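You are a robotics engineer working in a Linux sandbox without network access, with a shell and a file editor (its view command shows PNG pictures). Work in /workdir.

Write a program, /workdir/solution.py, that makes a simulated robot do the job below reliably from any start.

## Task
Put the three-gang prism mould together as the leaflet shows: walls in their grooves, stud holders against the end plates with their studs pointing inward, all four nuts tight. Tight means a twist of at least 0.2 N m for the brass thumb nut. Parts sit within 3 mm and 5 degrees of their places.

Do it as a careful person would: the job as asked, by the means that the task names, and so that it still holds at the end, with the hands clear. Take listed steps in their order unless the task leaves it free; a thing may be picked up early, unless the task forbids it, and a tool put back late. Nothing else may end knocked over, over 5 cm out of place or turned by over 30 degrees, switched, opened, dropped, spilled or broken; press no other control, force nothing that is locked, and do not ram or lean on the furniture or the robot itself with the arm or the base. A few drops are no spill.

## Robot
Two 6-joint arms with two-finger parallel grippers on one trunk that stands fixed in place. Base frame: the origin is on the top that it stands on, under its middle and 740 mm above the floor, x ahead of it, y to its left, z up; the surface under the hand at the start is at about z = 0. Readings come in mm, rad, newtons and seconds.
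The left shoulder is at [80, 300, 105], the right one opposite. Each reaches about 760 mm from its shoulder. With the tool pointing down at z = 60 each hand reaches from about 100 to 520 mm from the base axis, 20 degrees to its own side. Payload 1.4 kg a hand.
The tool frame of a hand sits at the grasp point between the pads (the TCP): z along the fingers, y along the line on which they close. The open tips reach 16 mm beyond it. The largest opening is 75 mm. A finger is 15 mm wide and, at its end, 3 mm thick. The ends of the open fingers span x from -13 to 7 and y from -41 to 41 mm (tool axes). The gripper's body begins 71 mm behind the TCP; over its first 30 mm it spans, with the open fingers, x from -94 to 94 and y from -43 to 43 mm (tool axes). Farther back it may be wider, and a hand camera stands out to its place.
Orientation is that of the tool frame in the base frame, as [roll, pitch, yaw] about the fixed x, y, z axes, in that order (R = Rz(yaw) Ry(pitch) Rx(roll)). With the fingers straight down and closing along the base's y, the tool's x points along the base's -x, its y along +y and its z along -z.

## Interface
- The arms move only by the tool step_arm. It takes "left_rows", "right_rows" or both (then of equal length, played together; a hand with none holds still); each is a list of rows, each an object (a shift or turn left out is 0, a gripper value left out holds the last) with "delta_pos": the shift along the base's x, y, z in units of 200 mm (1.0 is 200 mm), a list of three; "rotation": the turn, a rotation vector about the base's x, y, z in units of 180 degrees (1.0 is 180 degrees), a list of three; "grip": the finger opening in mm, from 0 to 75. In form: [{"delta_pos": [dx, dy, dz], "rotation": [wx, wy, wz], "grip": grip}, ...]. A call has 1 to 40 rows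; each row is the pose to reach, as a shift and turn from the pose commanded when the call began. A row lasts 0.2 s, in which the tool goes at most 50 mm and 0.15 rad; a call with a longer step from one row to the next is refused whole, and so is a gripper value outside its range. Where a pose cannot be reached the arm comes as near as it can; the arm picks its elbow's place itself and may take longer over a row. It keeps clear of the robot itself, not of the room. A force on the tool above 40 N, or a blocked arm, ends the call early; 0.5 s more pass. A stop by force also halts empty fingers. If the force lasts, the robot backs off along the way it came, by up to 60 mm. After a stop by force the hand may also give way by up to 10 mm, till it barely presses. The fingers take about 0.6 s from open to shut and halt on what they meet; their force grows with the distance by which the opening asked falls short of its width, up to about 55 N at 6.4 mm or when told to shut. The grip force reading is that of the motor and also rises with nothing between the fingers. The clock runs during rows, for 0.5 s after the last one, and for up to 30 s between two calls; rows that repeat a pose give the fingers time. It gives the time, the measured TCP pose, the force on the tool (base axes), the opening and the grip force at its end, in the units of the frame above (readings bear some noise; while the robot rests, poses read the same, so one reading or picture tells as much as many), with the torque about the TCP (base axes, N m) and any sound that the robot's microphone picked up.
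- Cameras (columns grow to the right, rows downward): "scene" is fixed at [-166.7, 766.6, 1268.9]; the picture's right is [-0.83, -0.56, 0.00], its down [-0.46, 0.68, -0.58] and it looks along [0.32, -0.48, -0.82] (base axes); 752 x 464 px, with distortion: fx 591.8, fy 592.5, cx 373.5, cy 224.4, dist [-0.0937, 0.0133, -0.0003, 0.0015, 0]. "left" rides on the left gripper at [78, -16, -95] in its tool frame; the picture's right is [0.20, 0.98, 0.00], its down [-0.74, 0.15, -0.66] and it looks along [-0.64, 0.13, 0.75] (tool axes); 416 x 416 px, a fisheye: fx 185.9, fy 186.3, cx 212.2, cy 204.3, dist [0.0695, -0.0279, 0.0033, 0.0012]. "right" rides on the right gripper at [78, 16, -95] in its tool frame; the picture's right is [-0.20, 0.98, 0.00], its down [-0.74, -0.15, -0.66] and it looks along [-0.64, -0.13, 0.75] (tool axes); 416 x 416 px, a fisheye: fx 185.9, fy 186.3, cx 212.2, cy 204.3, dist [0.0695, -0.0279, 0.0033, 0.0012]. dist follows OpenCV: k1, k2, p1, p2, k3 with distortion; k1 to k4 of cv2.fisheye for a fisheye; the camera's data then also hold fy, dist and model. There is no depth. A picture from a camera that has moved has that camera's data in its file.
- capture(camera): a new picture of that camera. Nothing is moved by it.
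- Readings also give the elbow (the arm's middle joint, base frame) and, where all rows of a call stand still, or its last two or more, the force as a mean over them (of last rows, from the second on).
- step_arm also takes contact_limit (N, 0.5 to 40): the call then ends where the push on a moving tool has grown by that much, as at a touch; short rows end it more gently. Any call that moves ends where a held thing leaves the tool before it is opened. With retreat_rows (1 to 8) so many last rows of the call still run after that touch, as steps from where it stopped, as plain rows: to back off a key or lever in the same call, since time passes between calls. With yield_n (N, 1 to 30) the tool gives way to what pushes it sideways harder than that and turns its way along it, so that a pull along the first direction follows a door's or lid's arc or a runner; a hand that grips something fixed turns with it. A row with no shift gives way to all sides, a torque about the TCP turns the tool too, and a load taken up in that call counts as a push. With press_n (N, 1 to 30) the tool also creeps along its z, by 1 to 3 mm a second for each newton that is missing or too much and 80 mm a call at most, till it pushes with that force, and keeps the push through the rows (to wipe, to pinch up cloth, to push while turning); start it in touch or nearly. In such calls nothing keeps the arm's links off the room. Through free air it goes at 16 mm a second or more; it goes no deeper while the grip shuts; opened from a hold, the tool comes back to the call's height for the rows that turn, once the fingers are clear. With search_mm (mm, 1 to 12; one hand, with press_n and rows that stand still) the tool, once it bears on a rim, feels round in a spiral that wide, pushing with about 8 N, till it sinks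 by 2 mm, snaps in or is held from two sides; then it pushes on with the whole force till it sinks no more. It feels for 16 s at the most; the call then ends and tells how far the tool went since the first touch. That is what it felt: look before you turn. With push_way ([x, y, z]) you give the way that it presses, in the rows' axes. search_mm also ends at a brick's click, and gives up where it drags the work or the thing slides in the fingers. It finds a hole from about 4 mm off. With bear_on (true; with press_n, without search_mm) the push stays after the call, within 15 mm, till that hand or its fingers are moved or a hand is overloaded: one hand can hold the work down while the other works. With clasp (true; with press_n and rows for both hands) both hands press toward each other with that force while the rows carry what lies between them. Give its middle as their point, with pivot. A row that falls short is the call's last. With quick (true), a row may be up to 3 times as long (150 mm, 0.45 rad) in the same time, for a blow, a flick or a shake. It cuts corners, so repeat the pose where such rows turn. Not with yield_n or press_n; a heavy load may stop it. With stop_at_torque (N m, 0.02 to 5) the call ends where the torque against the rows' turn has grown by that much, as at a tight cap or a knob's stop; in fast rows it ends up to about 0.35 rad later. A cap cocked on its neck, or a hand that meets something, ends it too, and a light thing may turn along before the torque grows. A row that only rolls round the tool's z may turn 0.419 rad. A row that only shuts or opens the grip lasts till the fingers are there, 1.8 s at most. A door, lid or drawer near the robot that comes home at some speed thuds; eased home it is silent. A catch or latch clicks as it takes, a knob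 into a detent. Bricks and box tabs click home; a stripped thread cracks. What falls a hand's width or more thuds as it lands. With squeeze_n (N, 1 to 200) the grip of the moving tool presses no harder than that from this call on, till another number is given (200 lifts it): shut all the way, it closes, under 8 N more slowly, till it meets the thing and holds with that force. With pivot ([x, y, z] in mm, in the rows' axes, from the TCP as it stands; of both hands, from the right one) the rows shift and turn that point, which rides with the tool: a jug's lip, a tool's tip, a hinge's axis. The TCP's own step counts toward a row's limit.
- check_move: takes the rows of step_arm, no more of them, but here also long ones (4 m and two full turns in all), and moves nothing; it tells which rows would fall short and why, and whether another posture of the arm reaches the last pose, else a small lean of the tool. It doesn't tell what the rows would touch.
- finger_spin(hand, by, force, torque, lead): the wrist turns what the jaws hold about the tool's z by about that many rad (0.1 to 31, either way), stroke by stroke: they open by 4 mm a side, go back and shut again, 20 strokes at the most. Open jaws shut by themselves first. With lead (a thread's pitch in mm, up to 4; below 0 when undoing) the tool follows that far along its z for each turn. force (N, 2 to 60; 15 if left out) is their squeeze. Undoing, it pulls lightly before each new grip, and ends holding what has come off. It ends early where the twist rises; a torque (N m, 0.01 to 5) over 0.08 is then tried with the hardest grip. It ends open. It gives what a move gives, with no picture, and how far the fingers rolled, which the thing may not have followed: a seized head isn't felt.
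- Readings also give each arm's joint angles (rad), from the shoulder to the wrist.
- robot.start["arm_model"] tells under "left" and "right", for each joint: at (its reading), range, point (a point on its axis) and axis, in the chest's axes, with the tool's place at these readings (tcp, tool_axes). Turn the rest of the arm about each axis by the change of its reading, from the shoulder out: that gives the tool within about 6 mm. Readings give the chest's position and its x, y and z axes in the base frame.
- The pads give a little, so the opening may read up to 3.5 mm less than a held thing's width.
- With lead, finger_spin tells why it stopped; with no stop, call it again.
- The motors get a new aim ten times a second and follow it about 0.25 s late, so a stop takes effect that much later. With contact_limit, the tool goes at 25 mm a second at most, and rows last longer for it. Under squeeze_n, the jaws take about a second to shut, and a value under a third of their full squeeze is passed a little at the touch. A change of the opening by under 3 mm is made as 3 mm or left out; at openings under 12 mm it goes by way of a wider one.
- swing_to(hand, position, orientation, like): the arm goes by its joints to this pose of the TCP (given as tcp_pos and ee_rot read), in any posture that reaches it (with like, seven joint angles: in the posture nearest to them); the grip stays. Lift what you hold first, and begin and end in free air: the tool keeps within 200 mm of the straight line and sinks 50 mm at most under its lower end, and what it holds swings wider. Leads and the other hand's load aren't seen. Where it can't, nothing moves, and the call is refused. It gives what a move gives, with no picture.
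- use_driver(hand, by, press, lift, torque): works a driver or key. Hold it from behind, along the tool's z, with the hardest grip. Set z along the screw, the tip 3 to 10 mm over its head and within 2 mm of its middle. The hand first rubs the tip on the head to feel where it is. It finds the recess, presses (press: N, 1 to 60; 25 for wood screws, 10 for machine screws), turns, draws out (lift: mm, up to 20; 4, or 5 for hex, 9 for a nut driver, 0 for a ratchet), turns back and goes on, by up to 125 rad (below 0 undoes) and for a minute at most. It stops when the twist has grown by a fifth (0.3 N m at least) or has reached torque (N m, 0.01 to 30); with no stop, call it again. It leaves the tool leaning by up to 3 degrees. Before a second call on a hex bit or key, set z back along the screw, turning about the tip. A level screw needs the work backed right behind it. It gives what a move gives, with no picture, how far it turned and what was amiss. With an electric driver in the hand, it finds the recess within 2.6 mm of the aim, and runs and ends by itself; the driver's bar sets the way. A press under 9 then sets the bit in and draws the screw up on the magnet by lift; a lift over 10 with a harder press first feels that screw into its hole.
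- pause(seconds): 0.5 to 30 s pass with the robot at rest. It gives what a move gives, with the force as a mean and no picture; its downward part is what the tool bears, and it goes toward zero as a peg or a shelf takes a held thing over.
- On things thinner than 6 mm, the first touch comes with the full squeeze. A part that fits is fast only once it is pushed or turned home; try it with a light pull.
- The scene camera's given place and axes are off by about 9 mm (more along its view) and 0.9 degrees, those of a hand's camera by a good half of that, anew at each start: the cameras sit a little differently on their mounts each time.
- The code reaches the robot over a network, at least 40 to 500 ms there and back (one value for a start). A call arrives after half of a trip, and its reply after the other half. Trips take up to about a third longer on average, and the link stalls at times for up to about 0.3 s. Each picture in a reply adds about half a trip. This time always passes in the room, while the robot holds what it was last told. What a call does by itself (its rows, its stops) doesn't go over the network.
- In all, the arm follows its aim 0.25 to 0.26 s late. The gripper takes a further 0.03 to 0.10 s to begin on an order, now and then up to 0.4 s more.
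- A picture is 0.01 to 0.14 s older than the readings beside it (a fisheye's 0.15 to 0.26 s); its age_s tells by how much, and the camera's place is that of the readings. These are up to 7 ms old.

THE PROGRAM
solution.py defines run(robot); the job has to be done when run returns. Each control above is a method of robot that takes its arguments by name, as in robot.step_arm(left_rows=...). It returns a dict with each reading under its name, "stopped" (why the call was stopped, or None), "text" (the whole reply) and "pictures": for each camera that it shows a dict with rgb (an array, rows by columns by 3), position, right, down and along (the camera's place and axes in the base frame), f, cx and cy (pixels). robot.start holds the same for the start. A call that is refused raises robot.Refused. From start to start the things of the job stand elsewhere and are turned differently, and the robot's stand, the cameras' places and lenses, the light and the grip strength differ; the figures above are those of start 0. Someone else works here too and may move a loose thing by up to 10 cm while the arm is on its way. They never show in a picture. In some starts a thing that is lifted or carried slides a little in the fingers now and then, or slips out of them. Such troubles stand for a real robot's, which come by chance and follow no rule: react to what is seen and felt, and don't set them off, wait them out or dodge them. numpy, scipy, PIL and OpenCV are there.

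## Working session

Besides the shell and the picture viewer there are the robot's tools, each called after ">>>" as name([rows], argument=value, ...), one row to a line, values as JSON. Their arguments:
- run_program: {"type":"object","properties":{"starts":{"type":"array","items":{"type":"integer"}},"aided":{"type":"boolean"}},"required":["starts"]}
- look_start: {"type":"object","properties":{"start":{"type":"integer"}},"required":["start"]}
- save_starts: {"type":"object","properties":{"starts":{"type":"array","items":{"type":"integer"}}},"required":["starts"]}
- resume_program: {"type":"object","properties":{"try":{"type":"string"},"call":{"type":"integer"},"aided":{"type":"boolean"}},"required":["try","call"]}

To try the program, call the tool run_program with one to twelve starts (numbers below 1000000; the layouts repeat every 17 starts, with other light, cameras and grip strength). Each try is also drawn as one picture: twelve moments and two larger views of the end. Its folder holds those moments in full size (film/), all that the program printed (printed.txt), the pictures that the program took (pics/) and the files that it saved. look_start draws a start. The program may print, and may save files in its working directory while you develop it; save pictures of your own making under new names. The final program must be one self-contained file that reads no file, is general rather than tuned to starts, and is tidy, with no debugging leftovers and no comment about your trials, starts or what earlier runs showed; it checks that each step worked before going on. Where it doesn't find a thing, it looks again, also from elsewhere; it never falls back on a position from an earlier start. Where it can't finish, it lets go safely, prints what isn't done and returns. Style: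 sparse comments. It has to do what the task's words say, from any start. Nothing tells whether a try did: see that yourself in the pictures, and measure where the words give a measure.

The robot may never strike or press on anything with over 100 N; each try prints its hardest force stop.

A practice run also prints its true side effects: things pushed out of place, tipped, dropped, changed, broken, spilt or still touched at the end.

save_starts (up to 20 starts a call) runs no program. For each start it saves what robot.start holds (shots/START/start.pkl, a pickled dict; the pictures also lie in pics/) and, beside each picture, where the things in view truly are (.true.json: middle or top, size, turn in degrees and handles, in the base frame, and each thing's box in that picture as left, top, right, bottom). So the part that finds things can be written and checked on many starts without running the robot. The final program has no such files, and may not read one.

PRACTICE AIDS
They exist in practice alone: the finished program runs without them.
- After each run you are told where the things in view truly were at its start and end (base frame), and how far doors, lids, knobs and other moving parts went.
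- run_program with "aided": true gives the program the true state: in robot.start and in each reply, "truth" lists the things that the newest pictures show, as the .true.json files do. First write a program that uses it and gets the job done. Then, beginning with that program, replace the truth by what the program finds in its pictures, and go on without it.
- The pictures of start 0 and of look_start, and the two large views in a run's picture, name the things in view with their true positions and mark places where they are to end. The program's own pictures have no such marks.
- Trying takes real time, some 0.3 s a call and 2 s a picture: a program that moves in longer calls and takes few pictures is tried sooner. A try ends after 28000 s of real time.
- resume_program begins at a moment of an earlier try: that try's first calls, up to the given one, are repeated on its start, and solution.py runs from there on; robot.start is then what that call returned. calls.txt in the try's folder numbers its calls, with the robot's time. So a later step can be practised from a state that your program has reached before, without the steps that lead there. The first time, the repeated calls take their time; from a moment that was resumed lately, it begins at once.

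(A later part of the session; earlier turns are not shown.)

```bash
cd /workdir; cat src/a_geometry.py src/b_shapes.py
```

```text
from functools import cached_property, lru_cache
from itertools import islice, product

import cv2
import numpy as np
from scipy.spatial import ConvexHull, cKDTree
from scipy.spatial.transform import Rotation

X, Y, Z = np.eye(3)
DEG = np.pi / 180


# ---------------------------------------------------------------- geometry

def unit(v):
    return v / (np.linalg.norm(v, axis=-1, keepdims=True) + 1e-12)


def ramp(value, low, high):
    return np.clip((value - low) / (high - low), 0, 1)


def rot(vec):
    return Rotation.from_rotvec(vec).as_matrix()


def rotvec(R):
    return Rotation.from_matrix(R).as_rotvec()


def frame(pos=(0, 0, 0), turn=(0, 0, 0)):
    """A 4x4 pose from a position and a rotation vector or matrix."""
    T = np.eye(4)
    T[:3, :3] = turn if np.ndim(turn) == 2 else rot(np.array(turn, float))
    T[:3, 3] = pos
    return T


def flat_pose(x, y, z, yaw):
    return frame((x, y, z), Z * yaw)


def inv(T):
    return frame(-T[:3, :3].T @ T[:3, 3], T[:3, :3].T)


def apply(T, points):
    """Points moved by a pose, or by each pose of a batch."""
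    points = np.asarray(points, float)
    origin = T[..., :3, 3] if points.ndim == 1 or T.ndim == 2 else T[..., None, :3, 3]
    return points @ np.swapaxes(T[..., :3, :3], -1, -2) + origin


def shifted(T, d):
    T = np.array(T)
    T[..., :3, 3] += d
    return T


def turned(T, point, vec):
    """T turned about a point."""
    return frame(point, vec) @ frame(-np.asarray(point, float)) @ T


def nudged(T, d):
    """T shifted by d[:3] and turned about its own origin by d[3:], in the outer axes."""
    return frame(T[:3, 3] + d[:3], rot(d[3:]) @ T[:3, :3])


def gap(A, B):
    """The nudge that takes A to B."""
    return np.r_[B[:3, 3] - A[:3, 3], rotvec(B[:3, :3] @ A[:3, :3].T)]


def blend(A, B, t):
    return nudged(A, gap(A, B) * t)


def yaw_of(T):
    return np.arctan2(T[1, 0], T[0, 0])


def wrap(a, period=2 * np.pi):
    return (a + period / 2) % period - period / 2


def turn_angle(a, b, axis):
    """The angle about the axis that takes a towards b."""
    a = a - (a @ axis)[..., None] * axis
    b = b - (b @ axis)[..., None] * axis
    return np.arctan2(np.cross(a, b) @ axis, np.sum(a * b, -1))


def axis_turns(axis, angles):
    K = np.cross(np.eye(3), axis)
    a = np.asarray(angles)[..., None, None]
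    return np.eye(3) + np.sin(a) * K + (1 - np.cos(a)) * (K @ K)


class Chain:
    """Kinematics of one arm: a turntable, three parallel pitch joints, a yaw and a roll joint."""

    def __init__(self, model, chest):
        self.used = [i for i, a in enumerate(model["axis"]) if np.any(a)]
        pick = lambda key: np.array(model[key], float)[self.used]
        self.at, self.range = pick("at"), pick("range")
        self.axis = unit(pick("axis")) @ chest[:3, :3].T
        self.point = apply(chest, pick("point"))
        u, _, vt = np.linalg.svd(np.array(model["tool_axes"]).T)
        self.tool = chest @ frame(model["tcp"], u @ vt)
        a, p = self.axis, self.point
        self.wrist = p[5] + a[5] * ((p[4] - p[5]) @ a[5])
        self.straight = self.at[2] - turn_angle(p[2] - p[1], p[3] - p[2], a[1])

    def links(self, q):
        """The motion of each link from the model's posture; q may be a batch."""
        q = np.asarray(q, float)
        T = np.broadcast_to(np.eye(4), q.shape[:-1] + (4, 4))
        out = []
        for j in range(6):
            S = np.zeros_like(T)
            S[..., :3, :3] = axis_turns(self.axis[j], q[..., j] - self.at[j])
            S[..., :3, 3] = self.point[j] - S[..., :3, :3] @ self.point[j]
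            S[..., 3, 3] = 1
            T = T @ S
            out.append(T)
        return out

    def forward(self, q):
        return self.links(q)[-1] @ self.tool

    def joints(self, q):
        """Points on the joints' axes, and the axes."""
        links = self.links(q)
        points = [L[..., :3, :3] @ p + L[..., :3, 3] for L, p in zip(links, self.point)]
        axes = [L[..., :3, :3] @ a for L, a in zip(links, self.axis)]
        return np.stack(points, -2), np.stack(axes, -2)

    def jacobian(self, q):
        points, axes = self.joints(q)
        return np.vstack([np.cross(axes, self.forward(q)[:3, 3] - points).T, axes.T])

    def inverse(self, T):
        """Joint angles for a batch of poses, and the room left to full stretch (mm) and to the stops (rad)."""
        a, p = self.axis, self.point
        M = T @ inv(self.tool)
        R = M[..., :3, :3]
        wrist = R @ self.wrist + M[..., :3, 3]
        d1 = turn_angle(self.wrist - p[0], wrist - p[0], a[0])
        back = axis_turns(a[0], -d1)
        R = back @ R
        wrist = (back @ (wrist - p[0])[..., None])[..., 0] + p[0]
        roll = R @ a[5]
        side = np.sign(np.cross(a[4], a[5]) @ a[1])
        d5 = side * (np.arcsin(np.clip(roll @ a[1], -1, 1)) - np.arcsin(a[5] @ a[1]))
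        R5 = axis_turns(a[4], d5)
        pitch = turn_angle(R5 @ a[5], roll, a[1])
        Rp = axis_turns(a[1], pitch)
        d6 = turn_angle(a[4], np.swapaxes(Rp @ R5, -1, -2) @ R @ a[4], a[5])
        reach = wrist - Rp @ (self.wrist - p[3]) - p[1]
        upper, fore = p[2] - p[1], p[3] - p[2]
        l1, l2, r = np.linalg.norm(upper), np.linalg.norm(fore), np.linalg.norm(reach, axis=-1)
        bend0 = turn_angle(upper, fore, a[1])
        d3 = np.sign(bend0) * np.arccos(np.clip((r * r - l1 * l1 - l2 * l2) / (2 * l1 * l2), -1, 1)) - bend0
        d2 = turn_angle(upper + axis_turns(a[1], d3) @ fore, reach, a[1])
        q = self.at + np.stack([d1, d2, d3, pitch - d2 - d3, d5, d6], -1)
        middle = self.range.mean(1)
        q = middle + wrap(q - middle)
        return q, l1 + l2 - r, np.minimum(q - self.range[:, 0], self.range[:, 1] - q).min(-1)


# ---------------------------------------------------------------- shapes of the parts (mm)

PLATE, HEIGHT, BAR = 10.0, 40.0, 10.0
STUD_X, STUD_Y, STUD_TOP = 95.0, 50.0, 68.0
GROOVES = (-75.0, -25.0, 25.0, 75.0)
BAYS = (-50.0, 0.0, 50.0)


class Shape:
    """Edge samples for fitting to pictures, and boxes that stand for the solid."""

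    def __init__(self, spacing=3.0):
        self.spacing = spacing
        self.samples = np.zeros((0, 4, 3))
        self.tags = np.zeros(0, "U8")
        self.weights = np.zeros(0)
        self.rods = []
        self.boxes = np.zeros((0, 2, 3))

    def add(self, tag, weight, *columns):
        rows = np.stack(np.broadcast_arrays(*columns), 1).astype(float)
        self.weights = np.r_[self.weights, [weight] * len(rows)]
        self.samples = np.concatenate([self.samples, rows])
        self.tags = np.concatenate([self.tags, [tag] * len(rows)])

    def edge(self, a, b, face, other, tag):
        a, b = np.array(a, float), np.array(b, float)
        length = np.linalg.norm(b - a)
        n = max(1, int(round((length - 2) / self.spacing)))
        t = 0.5 + (np.arange(n) - (n - 1) / 2) * max(length - 2, 0) / n / length
        bevel = 0.15 * (face + other) * (tag != "finger")
        self.add(tag, np.clip(np.sqrt(20 / n), 0.5, 2), a + t[:, None] * (b - a) - bevel, unit(b - a), face, other)

    def ring(self, centre, radius, face, tag, outward=True):
        n = max(10, int(2 * np.pi * radius / self.spacing))
        u = unit(np.cross(face, (0.3, 0.5, 0.7)))
        radial = axis_turns(face, np.arange(n) * 2 * np.pi / n) @ u
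        self.add(tag, 1 if outward else 2, centre + radius * radial, np.cross(face, radial), face, radial if outward else face)

    def prism(self, outline, low, high):
        """An upright prism over a counter-clockwise outline."""
        corners = np.c_[np.array(outline, float), np.zeros(len(outline))]
        along = unit(np.roll(corners, -1, 0) - corners)
        sides = np.cross(along, Z)
        for i, a in enumerate(corners):
            b = corners[(i + 1) % len(corners)]
            self.edge(a + high * Z, b + high * Z, Z, sides[i], "top")
            self.edge(a + low * Z, b + low * Z, -Z, sides[i], "foot")
            if np.cross(along[i - 1], along[i])[2] > 0.9:
                self.edge(a + low * Z, a + high * Z, sides[i - 1], sides[i], "upright")

    def box(self, low, high):
        self.boxes = np.concatenate([self.boxes, [[low, high]]])

    def block(self, x, y, low, high):
        self.prism([(-x, -y), (x, -y), (x, y), (-x, y)], low, high)
        self.box((-x, -y, low), (x, y, high))

    def rod(self, a, b, radius, tag="rod"):
        self.rods.append((np.array(a, float), np.array(b, float), radius, tag))

    def edges_from(self, eye):
        """Points, tangents, tags and weights of the edges that face an eye given in the shape's frame."""
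        P, tangent, face, other = np.moveaxis(self.samples, 1, 0)
        sight = unit(eye - P)
        facing = np.maximum(np.sum(face * sight, 1), np.sum(other * sight, 1))
        weights = self.weights * np.clip(facing / 0.3, 0, 1) * np.where(self.tags == "foot", 0.6, 1)
        parts = [[column[facing > 0.05] for column in (P, tangent, self.tags, weights)]]
        for a, b, radius, tag in self.rods:
            axis = unit(b - a)
            out = (eye - a) - axis * ((eye - a) @ axis)
            c = radius / max(np.linalg.norm(out), radius * 1.001)
            n = max(2, int(np.linalg.norm(b - a) / self.spacing))
            line = a + ((np.arange(n) + 0.5) / n)[:, None] * (b - a)
            for s in (-1, 1):
                rim = radius * (c * unit(out) + s * np.sqrt(1 - c * c) * np.cross(axis, unit(out)))
                parts.append((line + rim, np.tile(axis, (n, 1)), np.array([tag] * n), np.full(n, min(1, 1.5 * np.sqrt(1 - c * c)))))
        return [np.concatenate(column) for column in zip(*parts)]


def rounded(x, y, radius):
    return [((x - radius) * sx + radius * np.cos(a), (y - radius) * sy + radius * np.sin(a))
            for k, (sx, sy) in enumerate([(1, 1), (-1, 1), (-1, -1), (1, -1)])
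            for a in (k + np.linspace(0, 1, 4)) * np.pi / 2]


def make_shapes():
    """Every long part lies along its x; a part's origin is the middle of its foot."""
    base = Shape(4.0)
    base.prism(rounded(125, 100, 8), 0, PLATE)
    base.box((-123, -98, 0), (123, 98, PLATE))
    for x in (-STUD_X, STUD_X):
        for y in (-STUD_Y, STUD_Y):
            base.rod((x, y, PLATE + 1), (x, y, STUD_TOP - 2), 3.0)
            base.box((x - 2, y - 2, PLATE), (x + 2, y + 2, STUD_TOP))

    end = Shape()
    notches = [c for g in GROOVES[::-1] for c in ((g + 5.5, 7), (g + 5.5, 3), (g - 5.5, 3), (g - 5.5, 7))]
    end.prism([(-88, -7), (88, -7), (88, 7)] + notches + [(-88, 7)], 0, HEIGHT)
    end.box((-88, -7, 0), (88, 3, HEIGHT))
    limits = [-88] + [g + s for g in GROOVES for s in (-5.5, 5.5)] + [88]
    for a, b in zip(limits[::2], limits[1::2]):
        end.box((a, 2, 0), (b, 7, HEIGHT))

    bar = Shape()
    bar.block(88, 15, 0, BAR)
    for x in (-STUD_Y, STUD_Y):
        end.ring(np.array((x, 0, HEIGHT)), 3.3, Z, "hole", outward=False)
        bar.ring(np.array((x, 0, BAR)), 3.3, Z, "hole", outward=False)

    wall = Shape()
    wall.block(91.5, 5, 0, HEIGHT)

    holder = Shape(2.0)
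    holder.block(19.5, 4, 0, 39)
    holder.rod((0, 5, 19.5), (0, 18, 19.5), 3.0)
    holder.box((-2, 4, 17.5), (2, 19, 21.5))

    nut = Shape(2.0)
    nut.ring(16 * Z, 13, Z, "top")
    nut.ring(5.3 * Z, 13, -Z, "foot")
    nut.ring(16 * Z, 2.9, Z, "hole", outward=False)
    nut.rod(6 * Z, 15 * Z, 13, "upright")
    nut.box((-11.5, -5.5, 0), (11.5, 5.5, 16))
    nut.box((-5.5, -11.5, 0), (5.5, 11.5, 16))
    nut.box((-9, -9, 0), (9, 9, 16))

    rack = Shape(4.0)
    rack.block(64, 90, 0, 8)
    for slot in (-60, 0, 60):
        for y in (slot - 7.5, slot + 7.5):
            rack.prism([(-60, y - 3), (60, y - 3), (60, y + 3), (-60, y + 3)], 8, 16)
            rack.box((-60, y - 3, 8), (60, y + 3, 16))

    leaflet = Shape(10.0)
    leaflet.block(210, 150, -3, 0)
    leaflet.box((-210, -150, -90), (210, 150, 0))
    leaflet.box((-210, -90, -175), (210, 30, 0))
    return dict(base=base, end=end, wall=wall, holder=holder, bar=bar, nut=nut, rack=rack, leaflet=leaflet)


SHAPES = make_shapes()
BARE_HOLDER = Shape()
BARE_HOLDER.box(*SHAPES["holder"].boxes[0])


def blocked(points, eye, boxes):
    """Which points the boxes hide from the eye."""
    d = (eye - points)[:, None]
    d = np.where(np.abs(d) < 1e-9, 1e-9, d)
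    a = (boxes[:, 0] + 0.25 - points[:, None]) / d
    b = (boxes[:, 1] - 0.25 - points[:, None]) / d
    enter, leave = np.minimum(a, b).max(-1), np.maximum(a, b).min(-1)
    return ((enter < leave) & (leave > 0) & (enter < 1)).any(1)


# The hand, in the tool's frame. A finger's points are (x, thickness from its pad, z).
FINGER_OUTLINE = [(-46.6, 1.7, -30.6), (-16.8, 0, 4), (-5.1, 0, 16.4), (4.8, 0, 16.4),
                  (6.2, 2.1, 16.4), (6.2, 7.1, -11.3), (6.6, 23.1, -50.8)]
FINGER_HULLS = [[(x, t, z) for x, z, thick in levels for t in (0, thick)] for levels in (
    [(6.5, 16.5, 2.3), (-5.2, 16.5, 2.3), (-17, 4, 4), (6.5, -11.3, 7.3), (-30, -11.3, 6)],
    [(6.5, -11.3, 7.3), (-30, -11.3, 6), (7, -51, 25), (7, -72, 25), (-68, -58, 20), (-68, -72, 20)])]
RAIL = [(x, y, z) for x in (-94, 4) for y in (-45, 45) for z in (-58, -95)]


def finger_points(points, side, opening):
    points = np.array(points, float)
    return np.c_[points[:, 0], side * (points[:, 1] + opening / 2), points[:, 2]]


def finger_shape(opening):
    shape = Shape(2.0)
    for side in (-1, 1):
        corners = finger_points(FINGER_OUTLINE, side, opening)
        for a, b in zip(corners, corners[1:]):
            shape.edge(a, b, X, X, "finger")
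    return shape
```

```bash
cd /workdir; cat src/c_view.py src/cc_hunt.py
```

```text
# ---------------------------------------------------------------- pictures and edge fitting

def sample(image, uv):
    flat = uv.reshape(-1, 2).astype(np.float32)
    pad = -len(flat) % 512
    grid = np.concatenate([flat, np.zeros((pad, 2), np.float32)]).reshape(-1, 512, 2)
    values = cv2.remap(image, grid, None, cv2.INTER_LINEAR, borderMode=cv2.BORDER_REPLICATE)
    return values.reshape((-1,) + image.shape[2:])[:len(flat)].reshape(uv.shape[:-1] + image.shape[2:])


class View:
    """A hand camera's picture with its fisheye lens, its pose and a mask of the pixels that show the room."""

    def __init__(self, picture, pose):
        self.rgb, self.pose = np.asarray(picture["rgb"]), pose
        self.focal = np.array([picture["f"], picture["fy"]])
        self.centre = np.array([picture["cx"], picture["cy"]])
        self.dist = np.array(picture["dist"], float)
        v, u = np.indices(self.rgb.shape[:2])
        self.mask = np.zeros(v.shape, np.uint8)
        self.mask[3:-3, 3:-3] = 1
        self.mask &= np.hypot(u - self.centre[0], v - self.centre[1]) < 1.13 * self.focal[0]
        self.clear, self.open, self.hand = self.mask, self.mask, []

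    def project(self, P):
        """Pixels of points given in the camera's frame."""
        x, y, z, k = P[..., 0], P[..., 1], P[..., 2], self.dist
        r = np.hypot(x, y) + 1e-9
        angle = np.minimum(np.arctan2(r, z), 1.6)
        t = angle * angle
        scale = angle * (1 + t * (k[0] + t * (k[1] + t * (k[2] + t * k[3])))) / r
        return np.stack([x * scale, y * scale], -1) * self.focal + self.centre

    def pixels(self, points):
        return self.project(apply(inv(self.pose), points))

    def rays(self, uv):
        """Unit directions, in the camera's frame, of pixels."""
        uv = np.asarray(uv, float)
        guess = (uv - self.centre) / self.focal
        for _ in range(8):
            r = np.linalg.norm(guess, axis=-1, keepdims=True) + 1e-9
            ray = np.concatenate([guess * np.sin(r) / r, np.cos(r)], -1)
            guess = guess + (uv - self.project(100 * ray)) / self.focal
        return unit(ray)

    def shows(self, uv, mask):
        h, w = mask.shape
        u, v = np.rint(uv[..., 0]).astype(int), np.rint(uv[..., 1]).astype(int)
        return mask[np.clip(v, 0, h - 1), np.clip(u, 0, w - 1)] > 0

    def sees(self, points):
        """Which points lie in the picture and not behind the hand."""
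        P = apply(inv(self.pose), points)
        uv = self.project(P)
        seen = self.shows(uv, self.mask) & (P[:, 2] > 0)
        for planes in self.hand:
            doubt = np.flatnonzero(seen & ~self.shows(uv, self.clear))
            rate = P[doubt] @ planes[:, :3].T
            t = (1.2 - planes[:, 3]) / np.where(np.abs(rate) < 1e-9, 1e-9, rate)
            enter, leave = np.where(rate < 0, t, 0).max(1), np.where(rate < 0, 1, t).min(1)
            seen[doubt] = enter > np.minimum(leave, 1)
        return seen

    @lru_cache(4)
    def image(self):
        return self.rgb.astype(np.float32)

    @cached_property
    def ridges(self):
        """Thinned edges as vectors at twice their angle."""
        image = cv2.GaussianBlur(self.image(), (0, 0), 0.8)
        gx, gy = [steps(cv2.Sobel(image, -1, dx, 1 - dx, scale=1 / 8), image) for dx in (1, 0)]
        xx, xy, yy = np.sum(gx * gx, -1), np.sum(gx * gy, -1), np.sum(gy * gy, -1)
        level = cv2.blur(image.mean(-1), (9, 9)) / 100 + 0.2
        strength, angle = np.sqrt(np.hypot(xx - yy, 2 * xy) / level), np.arctan2(2 * xy, xx - yy)
        grid = np.stack(np.meshgrid(*[np.arange(n, dtype=np.float32) for n in strength.shape[::-1]]), -1)
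        across = np.stack([np.cos(angle / 2), np.sin(angle / 2)], -1)
        ridge = np.maximum(*[cv2.remap(strength, grid + s * across, None, cv2.INTER_LINEAR) for s in (-1, 1)]) <= strength
        return ((clearness(strength) * ridge * self.mask)[..., None] * np.stack([np.cos(angle), np.sin(angle)], -1)).astype(np.float16)

    @lru_cache(16)
    def field(self, blur):
        return cv2.GaussianBlur(self.ridges.astype(np.float32), (0, 0), blur) * (2.5 * blur)

    @cached_property
    def tints(self):
        r, g, b = np.moveaxis(np.log(cv2.GaussianBlur(self.image(), (0, 0), 0.8) + 6), -1, 0)
        lit = self.mask > 0
        warm, yellow = r - b, g - 0.46 * r - 0.54 * b
        warm, yellow = warm - np.percentile(warm[lit], 15), yellow - np.median(yellow[lit])
        grey, top = ramp(warm, 0.48, 0.22) * ramp(warm, -0.4, -0.2), np.median(np.r_[warm[lit & (warm > 0.3)], 0.6])
        tints = dict(steel=grey, blue=ramp(warm, -0.2, -0.45), brass=ramp(yellow, 0.09, 0.2) * ramp(warm, 0.3, 0.5),
                     wood=ramp(warm - top, 0.03, 0.2), white=grey * ramp(g - np.median(g[lit]), 0.15, 0.45))
        return {material: np.rint(255 * tint).astype(np.uint8) for material, tint in tints.items()}

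    @lru_cache(8)
    def colour(self, material):
        """From 0 to 1, how well each pixel shows this material."""
        return self.tints[material] / np.float32(255)

    def match(self, blur, uv, normal):
        """How well the picture shows edges with these normals at these pixels: about 1 on a clear edge."""
        found, a, b = sample(self.field(blur), uv), normal[..., 0], normal[..., 1]
        return np.minimum(found[..., 0] * (a * a - b * b) + found[..., 1] * 2 * a * b, 1)


def steps(change, colour):
    """A change of colour, weighted so that a change of tint counts more than one of light."""
    light = change.mean(-1, keepdims=True)
    return np.concatenate([light, 1.15 * (change - light * colour / (colour.mean(-1, keepdims=True) + 5))], -1)


def clearness(strength):
    return strength ** 2 / (strength ** 2 + 4.0 ** 2)


class Edges:
    """The edges of some parts as a view should show them, and the steps in colour found across them."""
    STEP = 0.5

    def __init__(self, view, parts, others, pivot):
        eye = view.pose[:3, 3]
        columns = []
        for shape, T in parts:
            P, tangent, tags, weight = shape.edges_from(apply(inv(T), eye))
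            columns.append((apply(T, P), tangent @ T[:3, :3].T, tags, weight))
        P, tangent, tags, weight = [np.concatenate(c) for c in zip(*columns)]
        keep = view.sees(P)
        for shape, T in list(parts) + list(others):
            if len(shape.boxes):
                keep[keep] = ~blocked(apply(inv(T), P[keep]), apply(inv(T), eye), shape.boxes)
        P, tangent, tags = P[keep], tangent[keep], tags[keep]
        uv = view.pixels(P)
        slope = np.stack([view.pixels(P + 0.01 * e) - uv for e in (X, Y, Z)], -1) / 0.01
        along = np.einsum("nij,nj->ni", slope, tangent)
        stretch = np.linalg.norm(along, axis=1)
        along = unit(along)
        normal = along[:, ::-1] * (1, -1)
        self.view, self.uv, self.normal, self.stretch = view, uv, normal, stretch
        self.points, self.tags = P, tags  # dbg
        self.motion = np.concatenate([slope, np.cross((P - pivot)[:, None], slope)], -1)
        self.jacobian = np.einsum("ni,nij->nj", normal, self.motion)
        self.offsets = np.arange(-5, 5.01, self.STEP)
        if not len(P):
            self.strength = np.zeros((0, len(self.offsets)))
            self.weight = np.zeros(0)
            return
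        line = uv[:, None] + self.offsets[:, None] * normal[:, None]
        spread = np.clip(stretch, 0.7, 1.5)[:, None, None] * along[:, None]
        spread[tags == "hole"] *= 0.5
        profile = sum(sample(view.image(), line + s * spread) for s in (-1, 0, 1)) / 3
        profile = cv2.GaussianBlur(profile, (7, 1), 1.0)
        change = steps(np.gradient(profile, self.STEP, axis=1), profile)
        level = np.sqrt(profile.mean(-1).mean(-1, keepdims=True) / 100 + 0.2)
        self.strength = np.linalg.norm(change, axis=-1) / level * view.shows(line, view.mask)
        self.weight = weight[keep] * np.clip(stretch * 1.2, 0.05, 1) * self.apart()

    def apart(self):
        """Low for samples that run too close beside another edge to be told from it."""
        _, near = cKDTree(self.uv).query(self.uv, [k + 1 for k in range(min(14, len(self.uv)))])
        d = self.uv[near] - self.uv[:, None]
        across = np.abs(np.sum(d * self.normal[:, None], -1))
        beside = np.sum(d * d, -1) - across ** 2 < (2.2 * np.maximum(self.stretch, 0.5)[:, None]) ** 2
        beside &= (np.abs(np.sum(self.normal[near] * self.normal[:, None], -1)) > 0.8) & (across > 0.45)
        nearest = np.where(beside, across, 9).min(1)
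        return np.clip((nearest - 1.5) / 2.5, 0.1, 1)

    def peaks(self, count=4):
        """Offsets and strengths of the strongest steps across each sample."""
        s = self.strength
        mid, left, right = s[:, 1:-1], s[:, :-2], s[:, 2:]
        height = np.where((mid >= left) & (mid > right) & (left > 0) & (right > 0), mid, 0)
        place = self.offsets[1:-1] + self.STEP * 0.5 * (left - right) / np.minimum(left - 2 * mid + right, -1e-6)
        best = np.argsort(-height, 1)[:, :count]
        return np.take_along_axis(place, best, 1), np.take_along_axis(height, best, 1)


def search(edges, spread, rng):
    """Distinct nudges from a normal prior, best first, that lay the edges on those of their pictures."""
    n = spread.shape[1]
    total = sum(e.weight.sum() for e in edges)
    picks = [(e, rng.choice(len(e.uv), 1 + int(160 * e.weight.sum() / total), p=e.weight / e.weight.sum())) for e in edges if len(e.uv)]
    J = np.concatenate([e.jacobian[i] for e, i in picks]) @ spread
    metric = J.T @ J / len(J)

    def score(tries, blur):
        found = [e.view.match(blur, e.uv[i] + (tries @ (e.motion[i] @ spread).reshape(-1, n).T).reshape(len(tries), -1, 2), e.normal[i])
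                 for e, i in picks]
        return np.concatenate(found, 1).mean(1) - 0.005 * np.sum(tries * tries, 1)

    size = np.sqrt(np.trace(metric))
    blurs = [b for b in (6.0, 3.5, 2.0) if b < size / 2.2] + [1.2, 1.2, 1.2]
    kept = rng.normal(size=(int(np.clip(150 * size, 400, 2500)), n)) * 1.2
    kept = kept[np.argsort(-score(kept, blurs[0]))[:40]]
    for blur, count in zip(blurs, np.geomspace(36, 12, len(blurs)).astype(int)):
        stride = np.linalg.cholesky(np.linalg.inv(metric * n / (1.3 * blur) ** 2 + 3 * np.eye(n)))
        tries = kept[:, None] + (rng.normal(size=(len(kept), 24, n)) * np.linspace(0, 1.5, 24)[:, None]) @ stride.T
        scores = score(tries.reshape(-1, n), blur).reshape(len(kept), -1)
        kept = tries[np.arange(len(kept)), scores.argmax(1)][np.argsort(-scores.max(1))[:count]]
    distinct = []
    for u in kept:
        if all((u - v) @ metric @ (u - v) > 1.0 for v in distinct):
            distinct.append(u)
    return [spread @ u for u in distinct]


class Fit:
    """Moves parts as one body, within a prior given as a 6 x n square root of a covariance, onto a picture's edges."""

    def __init__(self, views, parts, spread, pivot, others=(), seek=3):
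        self.pivot, self.spread = np.array(pivot, float), spread
        self.look = lambda: [Edges(v, [(s, self.moved(T)) for s, T in parts], others, self.pivot + self.nudge[:3]) for v in views]
        self.nudge = np.zeros(6)
        self.support = self.seen = 0.0
        self.merit = -1.0
        self.info = np.zeros((6, 6))
        self.edges = self.look()
        if sum(len(e.uv) for e in self.edges) < 8:
            return
        best = dict(vars(self))
        for self.nudge in search(self.edges, spread, np.random.default_rng(0))[:seek] if seek else [self.nudge]:
            if self.settle() and self.merit > best["merit"]:
                best = dict(vars(self))
            if best["support"] > 0.9:
                break
        vars(self).update(best)

    def settle(self):
        for widths in ((1.6, 1.3, 1.1), (1.0, 0.8, 0.7)):
            self.edges = self.look()
            if sum(len(e.uv) for e in self.edges) < 8:
                return False
            self.refine(widths)
        return True

    def moved(self, T):
        centre = frame(self.pivot)
        return nudged(centre, self.nudge) @ inv(centre) @ T

    def refine(self, widths):
        edges = [e for e in self.edges if len(e.uv)]
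        J = np.concatenate([e.jacobian for e in edges])
        weight = np.concatenate([e.weight for e in edges])
        place, height = [np.concatenate(c) for c in zip(*[e.peaks() for e in edges])]
        rows, step = np.arange(len(J)), np.zeros(6)
        A = J @ self.spread
        now = np.linalg.lstsq(self.spread, self.nudge, rcond=None)[0]
        for width in np.repeat(widths, 2):
            miss = place - (J @ step)[:, None]
            trust = clearness(height) / (1 + (miss / width) ** 2) ** 2
            best = np.argmax(trust * (0.5 + height / (height.max(1, keepdims=True) + 1e-6)), 1)
            w = weight * trust[rows, best] / 0.8 ** 2
            u = np.linalg.solve(A.T @ (w[:, None] * A) + np.eye(len(now)), A.T @ (w * place[rows, best]) - now)
            step = self.spread @ u
        self.nudge = np.r_[self.nudge[:3] + step[:3], rotvec(rot(step[3:]) @ rot(self.nudge[3:]))]
        self.info = J.T @ (w[:, None] * J)
        miss, height = miss[rows, best], height[rows, best]
        hit = (np.abs(miss) < 1.0) * np.clip(height / 2.0 - 0.5, 0, 1)
        self.miss, self.hit, self.weight = miss, hit, weight  # dbg
        self.tags, self.points = np.concatenate([e.tags for e in edges]), np.concatenate([e.points for e in edges])  # dbg
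        self.seen = weight.sum()
        self.support = weight @ hit / self.seen
        self.merit = weight @ (hit * clearness(height) * (1 - miss ** 2 / 2)) / self.seen - 0.005 * np.sum((now + u) ** 2)


def prior(shift, turn):
    """Independent standard deviations in mm and degrees, each one number or three."""
    sigma = np.r_[np.ones(3) * shift, np.ones(3) * turn * DEG]
    return np.diag(sigma)[:, sigma > 0]


def about(spread, pivot, other):
    """A prior about one pivot as one about another."""
    return np.vstack([spread[:3] + np.cross(spread[3:].T, np.subtract(other, pivot)).T, spread[3:]])


def joined(*spreads):
    """The prior of the sum of independent nudges."""
    values, vectors = np.linalg.eigh(sum(s @ s.T for s in spreads))
    return (vectors * np.sqrt(np.maximum(values, 0)))[:, values > 1e-10]


def mask_hand(view, mount, opening):
    """Takes the hand's own fingers and body out of the view's mask, and notes how far off they are."""
    hulls = [finger_points(h, side, opening) for h in FINGER_HULLS for side in (-1, 1)] + [np.array(RAIL, float)]
    hulls.append(np.array([(x, y, z) for x in (-75, -12) for y in (-30, 30) for z in (-90, -200)], float))
    hidden = np.zeros_like(view.mask)
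    for corners in hulls:
        corners = apply(inv(mount), corners)
        t = np.linspace(0, 1, 4)[:, None, None, None]
        uv = view.project((corners[:, None] * t + corners * (1 - t)).reshape(-1, 3))
        cv2.fillConvexPoly(hidden, cv2.convexHull(np.rint(uv).astype(np.int32)), 1)
        view.hand.append(ConvexHull(corners).equations)
    view.clear = view.mask & (1 - cv2.dilate(hidden, cv2.getStructuringElement(cv2.MORPH_ELLIPSE, (7, 7))))


# ---------------------------------------------------------------- looking for parts all over a picture

COLOURS = dict(base="steel", end="steel", wall="steel", holder="brass", nut="brass", bar="blue", rack="wood", leaflet="white")
COUNTS = dict(rack=1, end=2, wall=4, holder=6, bar=2, nut=4)
# Turns about its x (degrees) in which a part can lie on a flat top, the usual one first.
RESTS = dict(base=(0,), rack=(0,), leaflet=(60,), end=(0, 90, -90), wall=(0, 90), bar=(0, 90), holder=(0, 90, -48), nut=(0, 90))


def middle_of(kind):
    return np.array((0, 0, SHAPES[kind].boxes[0, 1, 2] / 2))


def corners_of(kind):
    return np.array([c for box in SHAPES[kind].boxes for c in product(*box.T)])


def tinted(kind, T):
    """For a batch of poses, points that show the part's own colour: steel mirrors the table on all but its upper face."""
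    shape, middle = SHAPES[kind], middle_of(kind)
    points = 0.65 * (shape.samples[np.linspace(0, len(shape.samples) - 1, 24).astype(int), 0] - middle)
    if kind in ("end", "wall"):
        up = T[..., None, 2, :3]
        points = np.where(np.abs(up) == np.abs(up).max(-1, keepdims=True), np.sign(up) * (90, 5, HEIGHT / 2), points * (1.3, 0.5, 1))
    return apply(T, middle + points)


def rivals(kind, T):
    """The kinds and poses that look much like this one."""
    centre = frame(middle_of(kind))
    flips = [T, T @ centre @ frame(turn=Z * np.pi) @ inv(centre)]
    if kind in ("end", "wall"):
        return [("wall", T)] + [("end", flip) for flip in flips]
    return [(kind, flip) for flip in flips[:2 if kind == "holder" and abs(T[2, 1]) < 0.4 else 1]]


def hidden(points, view, things):
    """Which points these things hide from the view."""
    return np.any([blocked(apply(inv(T), points), apply(inv(T), view.pose[:3, 3]), shape.boxes) for shape, T in things]
                  + [np.zeros(len(points), bool)], 0)


def share(view, material, points, covers, unseen=1.0):
    """How far those of the points that are in sight show this material."""
    points = points[view.sees(points) & ~hidden(points, view, covers)]
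    return sample(view.colour(material), view.pixels(points)).mean() if len(points) > 1 else unseen


def blot(view, mask, centres, radii):
    """Clears from the mask what these balls cover."""
    P = apply(inv(view.pose), centres)
    distance = np.linalg.norm(P, axis=1)
    for uv, radius, far, ahead in zip(view.project(P), np.broadcast_to(radii, len(P)), distance, P[:, 2] > 0):
        if ahead and far > 1.3 * radius:
            cv2.circle(mask, tuple(int(c) for c in uv), int(1.05 * view.focal[0] * np.arcsin(radius / far) + 1), 0, -1)
    return mask


class Hunt:
    """Searches one view for the poses of one kind of part. A state is x, y, lift, yaw, pitch and roll of the part's middle."""

    def __init__(self, view, kind, floor, rng):
        self.view, self.kind, self.floor, self.rng = view, kind, floor, rng
        shape, self.middle = SHAPES[kind], middle_of(kind)
        picks = np.searchsorted(np.cumsum(shape.weights), (np.arange(90) + 0.5) / 90 * shape.weights.sum())
        self.samples = shape.samples[picks].astype(np.float32)
        self.corners = shape.samples[:, 0][ConvexHull(shape.samples[:, 0]).vertices] - self.middle
        self.corners = np.vstack([self.corners] + [rod[1] - self.middle for rod in shape.rods])
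        self.size = np.linalg.norm(self.corners, axis=1).max()
        self.colour = view.colour(COLOURS[kind])

    def poses(self, states):
        x, y, lift, yaw, pitch, roll = states.T
        T = np.tile(np.eye(4), (len(states), 1, 1))
        T[:, :3, :3] = axis_turns(Z, yaw) @ axis_turns(Y, pitch) @ axis_turns(X, roll)
        z = self.floor(states[:, :2]) + np.abs(lift) - (T[:, 2, :3] @ self.corners.T).min(1)
        T[:, :3, 3] = np.c_[x, y, z] - T[:, :3, :3] @ self.middle
        return T

    def score(self, states, blur):
        view = self.view
        T = self.poses(states)
        M = (inv(view.pose) @ T).astype(np.float32)
        P = apply(M, self.samples[:, 0])
        tangent, face, other = [self.samples[:, i] @ np.swapaxes(M[:, :3, :3], 1, 2) for i in (1, 2, 3)]
        sight, uv = -unit(P), view.project(P)
        along = view.project(P + tangent) - uv
        weight = np.clip(np.maximum(np.sum(face * sight, -1), np.sum(other * sight, -1)) / 0.3, 0, 1)
        weight *= np.minimum(np.linalg.norm(along, axis=-1) * np.linalg.norm(P, axis=-1) / view.focal[0], 1)
        weight *= np.where(face @ view.pose[2, :3] < -0.5, 0.4, 1)
        seen, match = view.shows(uv, view.open), view.match(blur, uv, unit(along)[..., ::-1] * (1, -1))
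        edges = np.sum(weight * seen * match, 1) / (np.sum(weight * (0.4 + 0.6 * seen), 1) + 1)
        uv = view.pixels(tinted(self.kind, T))
        seen = view.shows(uv, view.open)
        colour = np.sum(seen * sample(cv2.GaussianBlur(self.colour, (0, 0), blur / 2), uv), 1) / np.sum(0.4 + 0.6 * seen, 1)
        return (edges + 0.15) * (0.25 + colour)

    def seeds(self, count, fresh, rests, wobble):
        """Random states under pixels of the part's colour."""
        view, rng = self.view, self.rng
        chance = self.colour * fresh
        chance = (chance / (cv2.blur(self.colour, (31, 31)) + 0.05) if self.size < 100 else chance).ravel().astype(float)
        if chance.sum() < 5:
            return np.zeros((0, 6))
        v, u = np.unravel_index(rng.choice(len(chance), count, p=chance / chance.sum()), fresh.shape)
        states = np.zeros((count, 6))
        states[:, 3] = rng.uniform(-np.pi, np.pi, count)
        states[:, [2, 4, 5]] = rng.normal(size=(count, 3)) * wobble
        states[:, 5] += rng.choice(RESTS[self.kind][:rests], count) * DEG
        rays, eye = view.rays(np.c_[u, v]) @ view.pose[:3, :3].T, view.pose[:3, 3]
        under = lambda z: (eye + rays * ((z - eye[2]) / np.minimum(rays[:, 2], -0.01))[:, None])[:, :2]
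        states[:, :2] = under(20)
        height = tinted(self.kind, self.poses(states))[np.arange(count), rng.integers(0, 24, count), 2]
        states[:, :2] = under(height if self.size < 100 else apply(self.poses(states), self.middle)[:, 2])
        if self.kind == "leaflet":
            states[:, 3] = np.arctan2(states[:, 1], states[:, 0]) - np.pi / 2 + rng.normal(0, 0.3, count)
        ahead, aside = (220, 330) if self.kind == "base" else (420, 400) if self.kind == "leaflet" else (600, 800)
        return states[(rays[:, 2] < -0.1) & (np.abs(states[:, 0] - 360) < ahead) & (np.abs(states[:, 1]) < aside)]

    def best(self, states, scores, count, apart):
        """The best states, no two of them alike."""
        order = np.argsort(-scores)[:12 * count]
        marks = apply(self.poses(states[order]), [self.middle, self.middle + self.size * X, self.middle + self.size * Z / 3])
        free, kept = np.ones(len(order), bool), []
        while free.any() and len(kept) < count:
            i = np.argmax(free)
            kept.append(order[i])
            free &= np.linalg.norm(marks - marks[i], axis=-1).max(1) > apart
        return states[kept], scores[kept]

    def run(self, fresh, rests=1, wobble=(0, 0, 0), count=2500):
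        """Likely poses with their scores, in the first so many rests, give or take a wobble in lift, pitch and roll."""
        states = self.seeds(count, fresh, rests, wobble)
        if not len(states):
            return []
        pixel = np.median(np.linalg.norm(np.c_[states[:, :2], 0 * states[:, 0]] - self.view.pose[:3, 3], axis=1)) / self.view.focal[0]
        blurs = [b for b in (8.0, 4.0) if b * pixel < self.size / 6] + [2.5, 2.5, 1.5, 1.5, 1.2]
        girth = np.ptp(self.corners[:, 1:], axis=0).max() / 2
        free = np.r_[1, 1, wobble[0] / 10, 1.5 / self.size, np.sign(wobble[1:]) / (self.size, girth)]
        scores = self.score(states, blurs[0])
        for blur, keep in zip(blurs, np.geomspace(50, 14, len(blurs)).astype(int)):
            states, _ = self.best(states, scores, keep, 0.5 * self.size)
            steps = self.rng.normal(size=(len(states), 20, 6)) * free * blur * pixel * np.linspace(0, 1.3, 20)[:, None]
            slide = self.rng.normal(size=steps.shape[:2]) * np.linspace(0, 0.03 * blur * self.size, 20)
            steps[..., :2] += slide[..., None] * np.c_[np.cos(states[:, 3]), np.sin(states[:, 3])][:, None]
            tries = states[:, None] + steps
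            scores = self.score(tries.reshape(-1, 6), blur).reshape(len(states), -1)
            states, scores = tries[np.arange(len(states)), scores.argmax(1)], scores.max(1)
        states, scores = self.best(states, scores, 12, 0.25 * self.size)
        return list(zip(scores, self.poses(states)))
```

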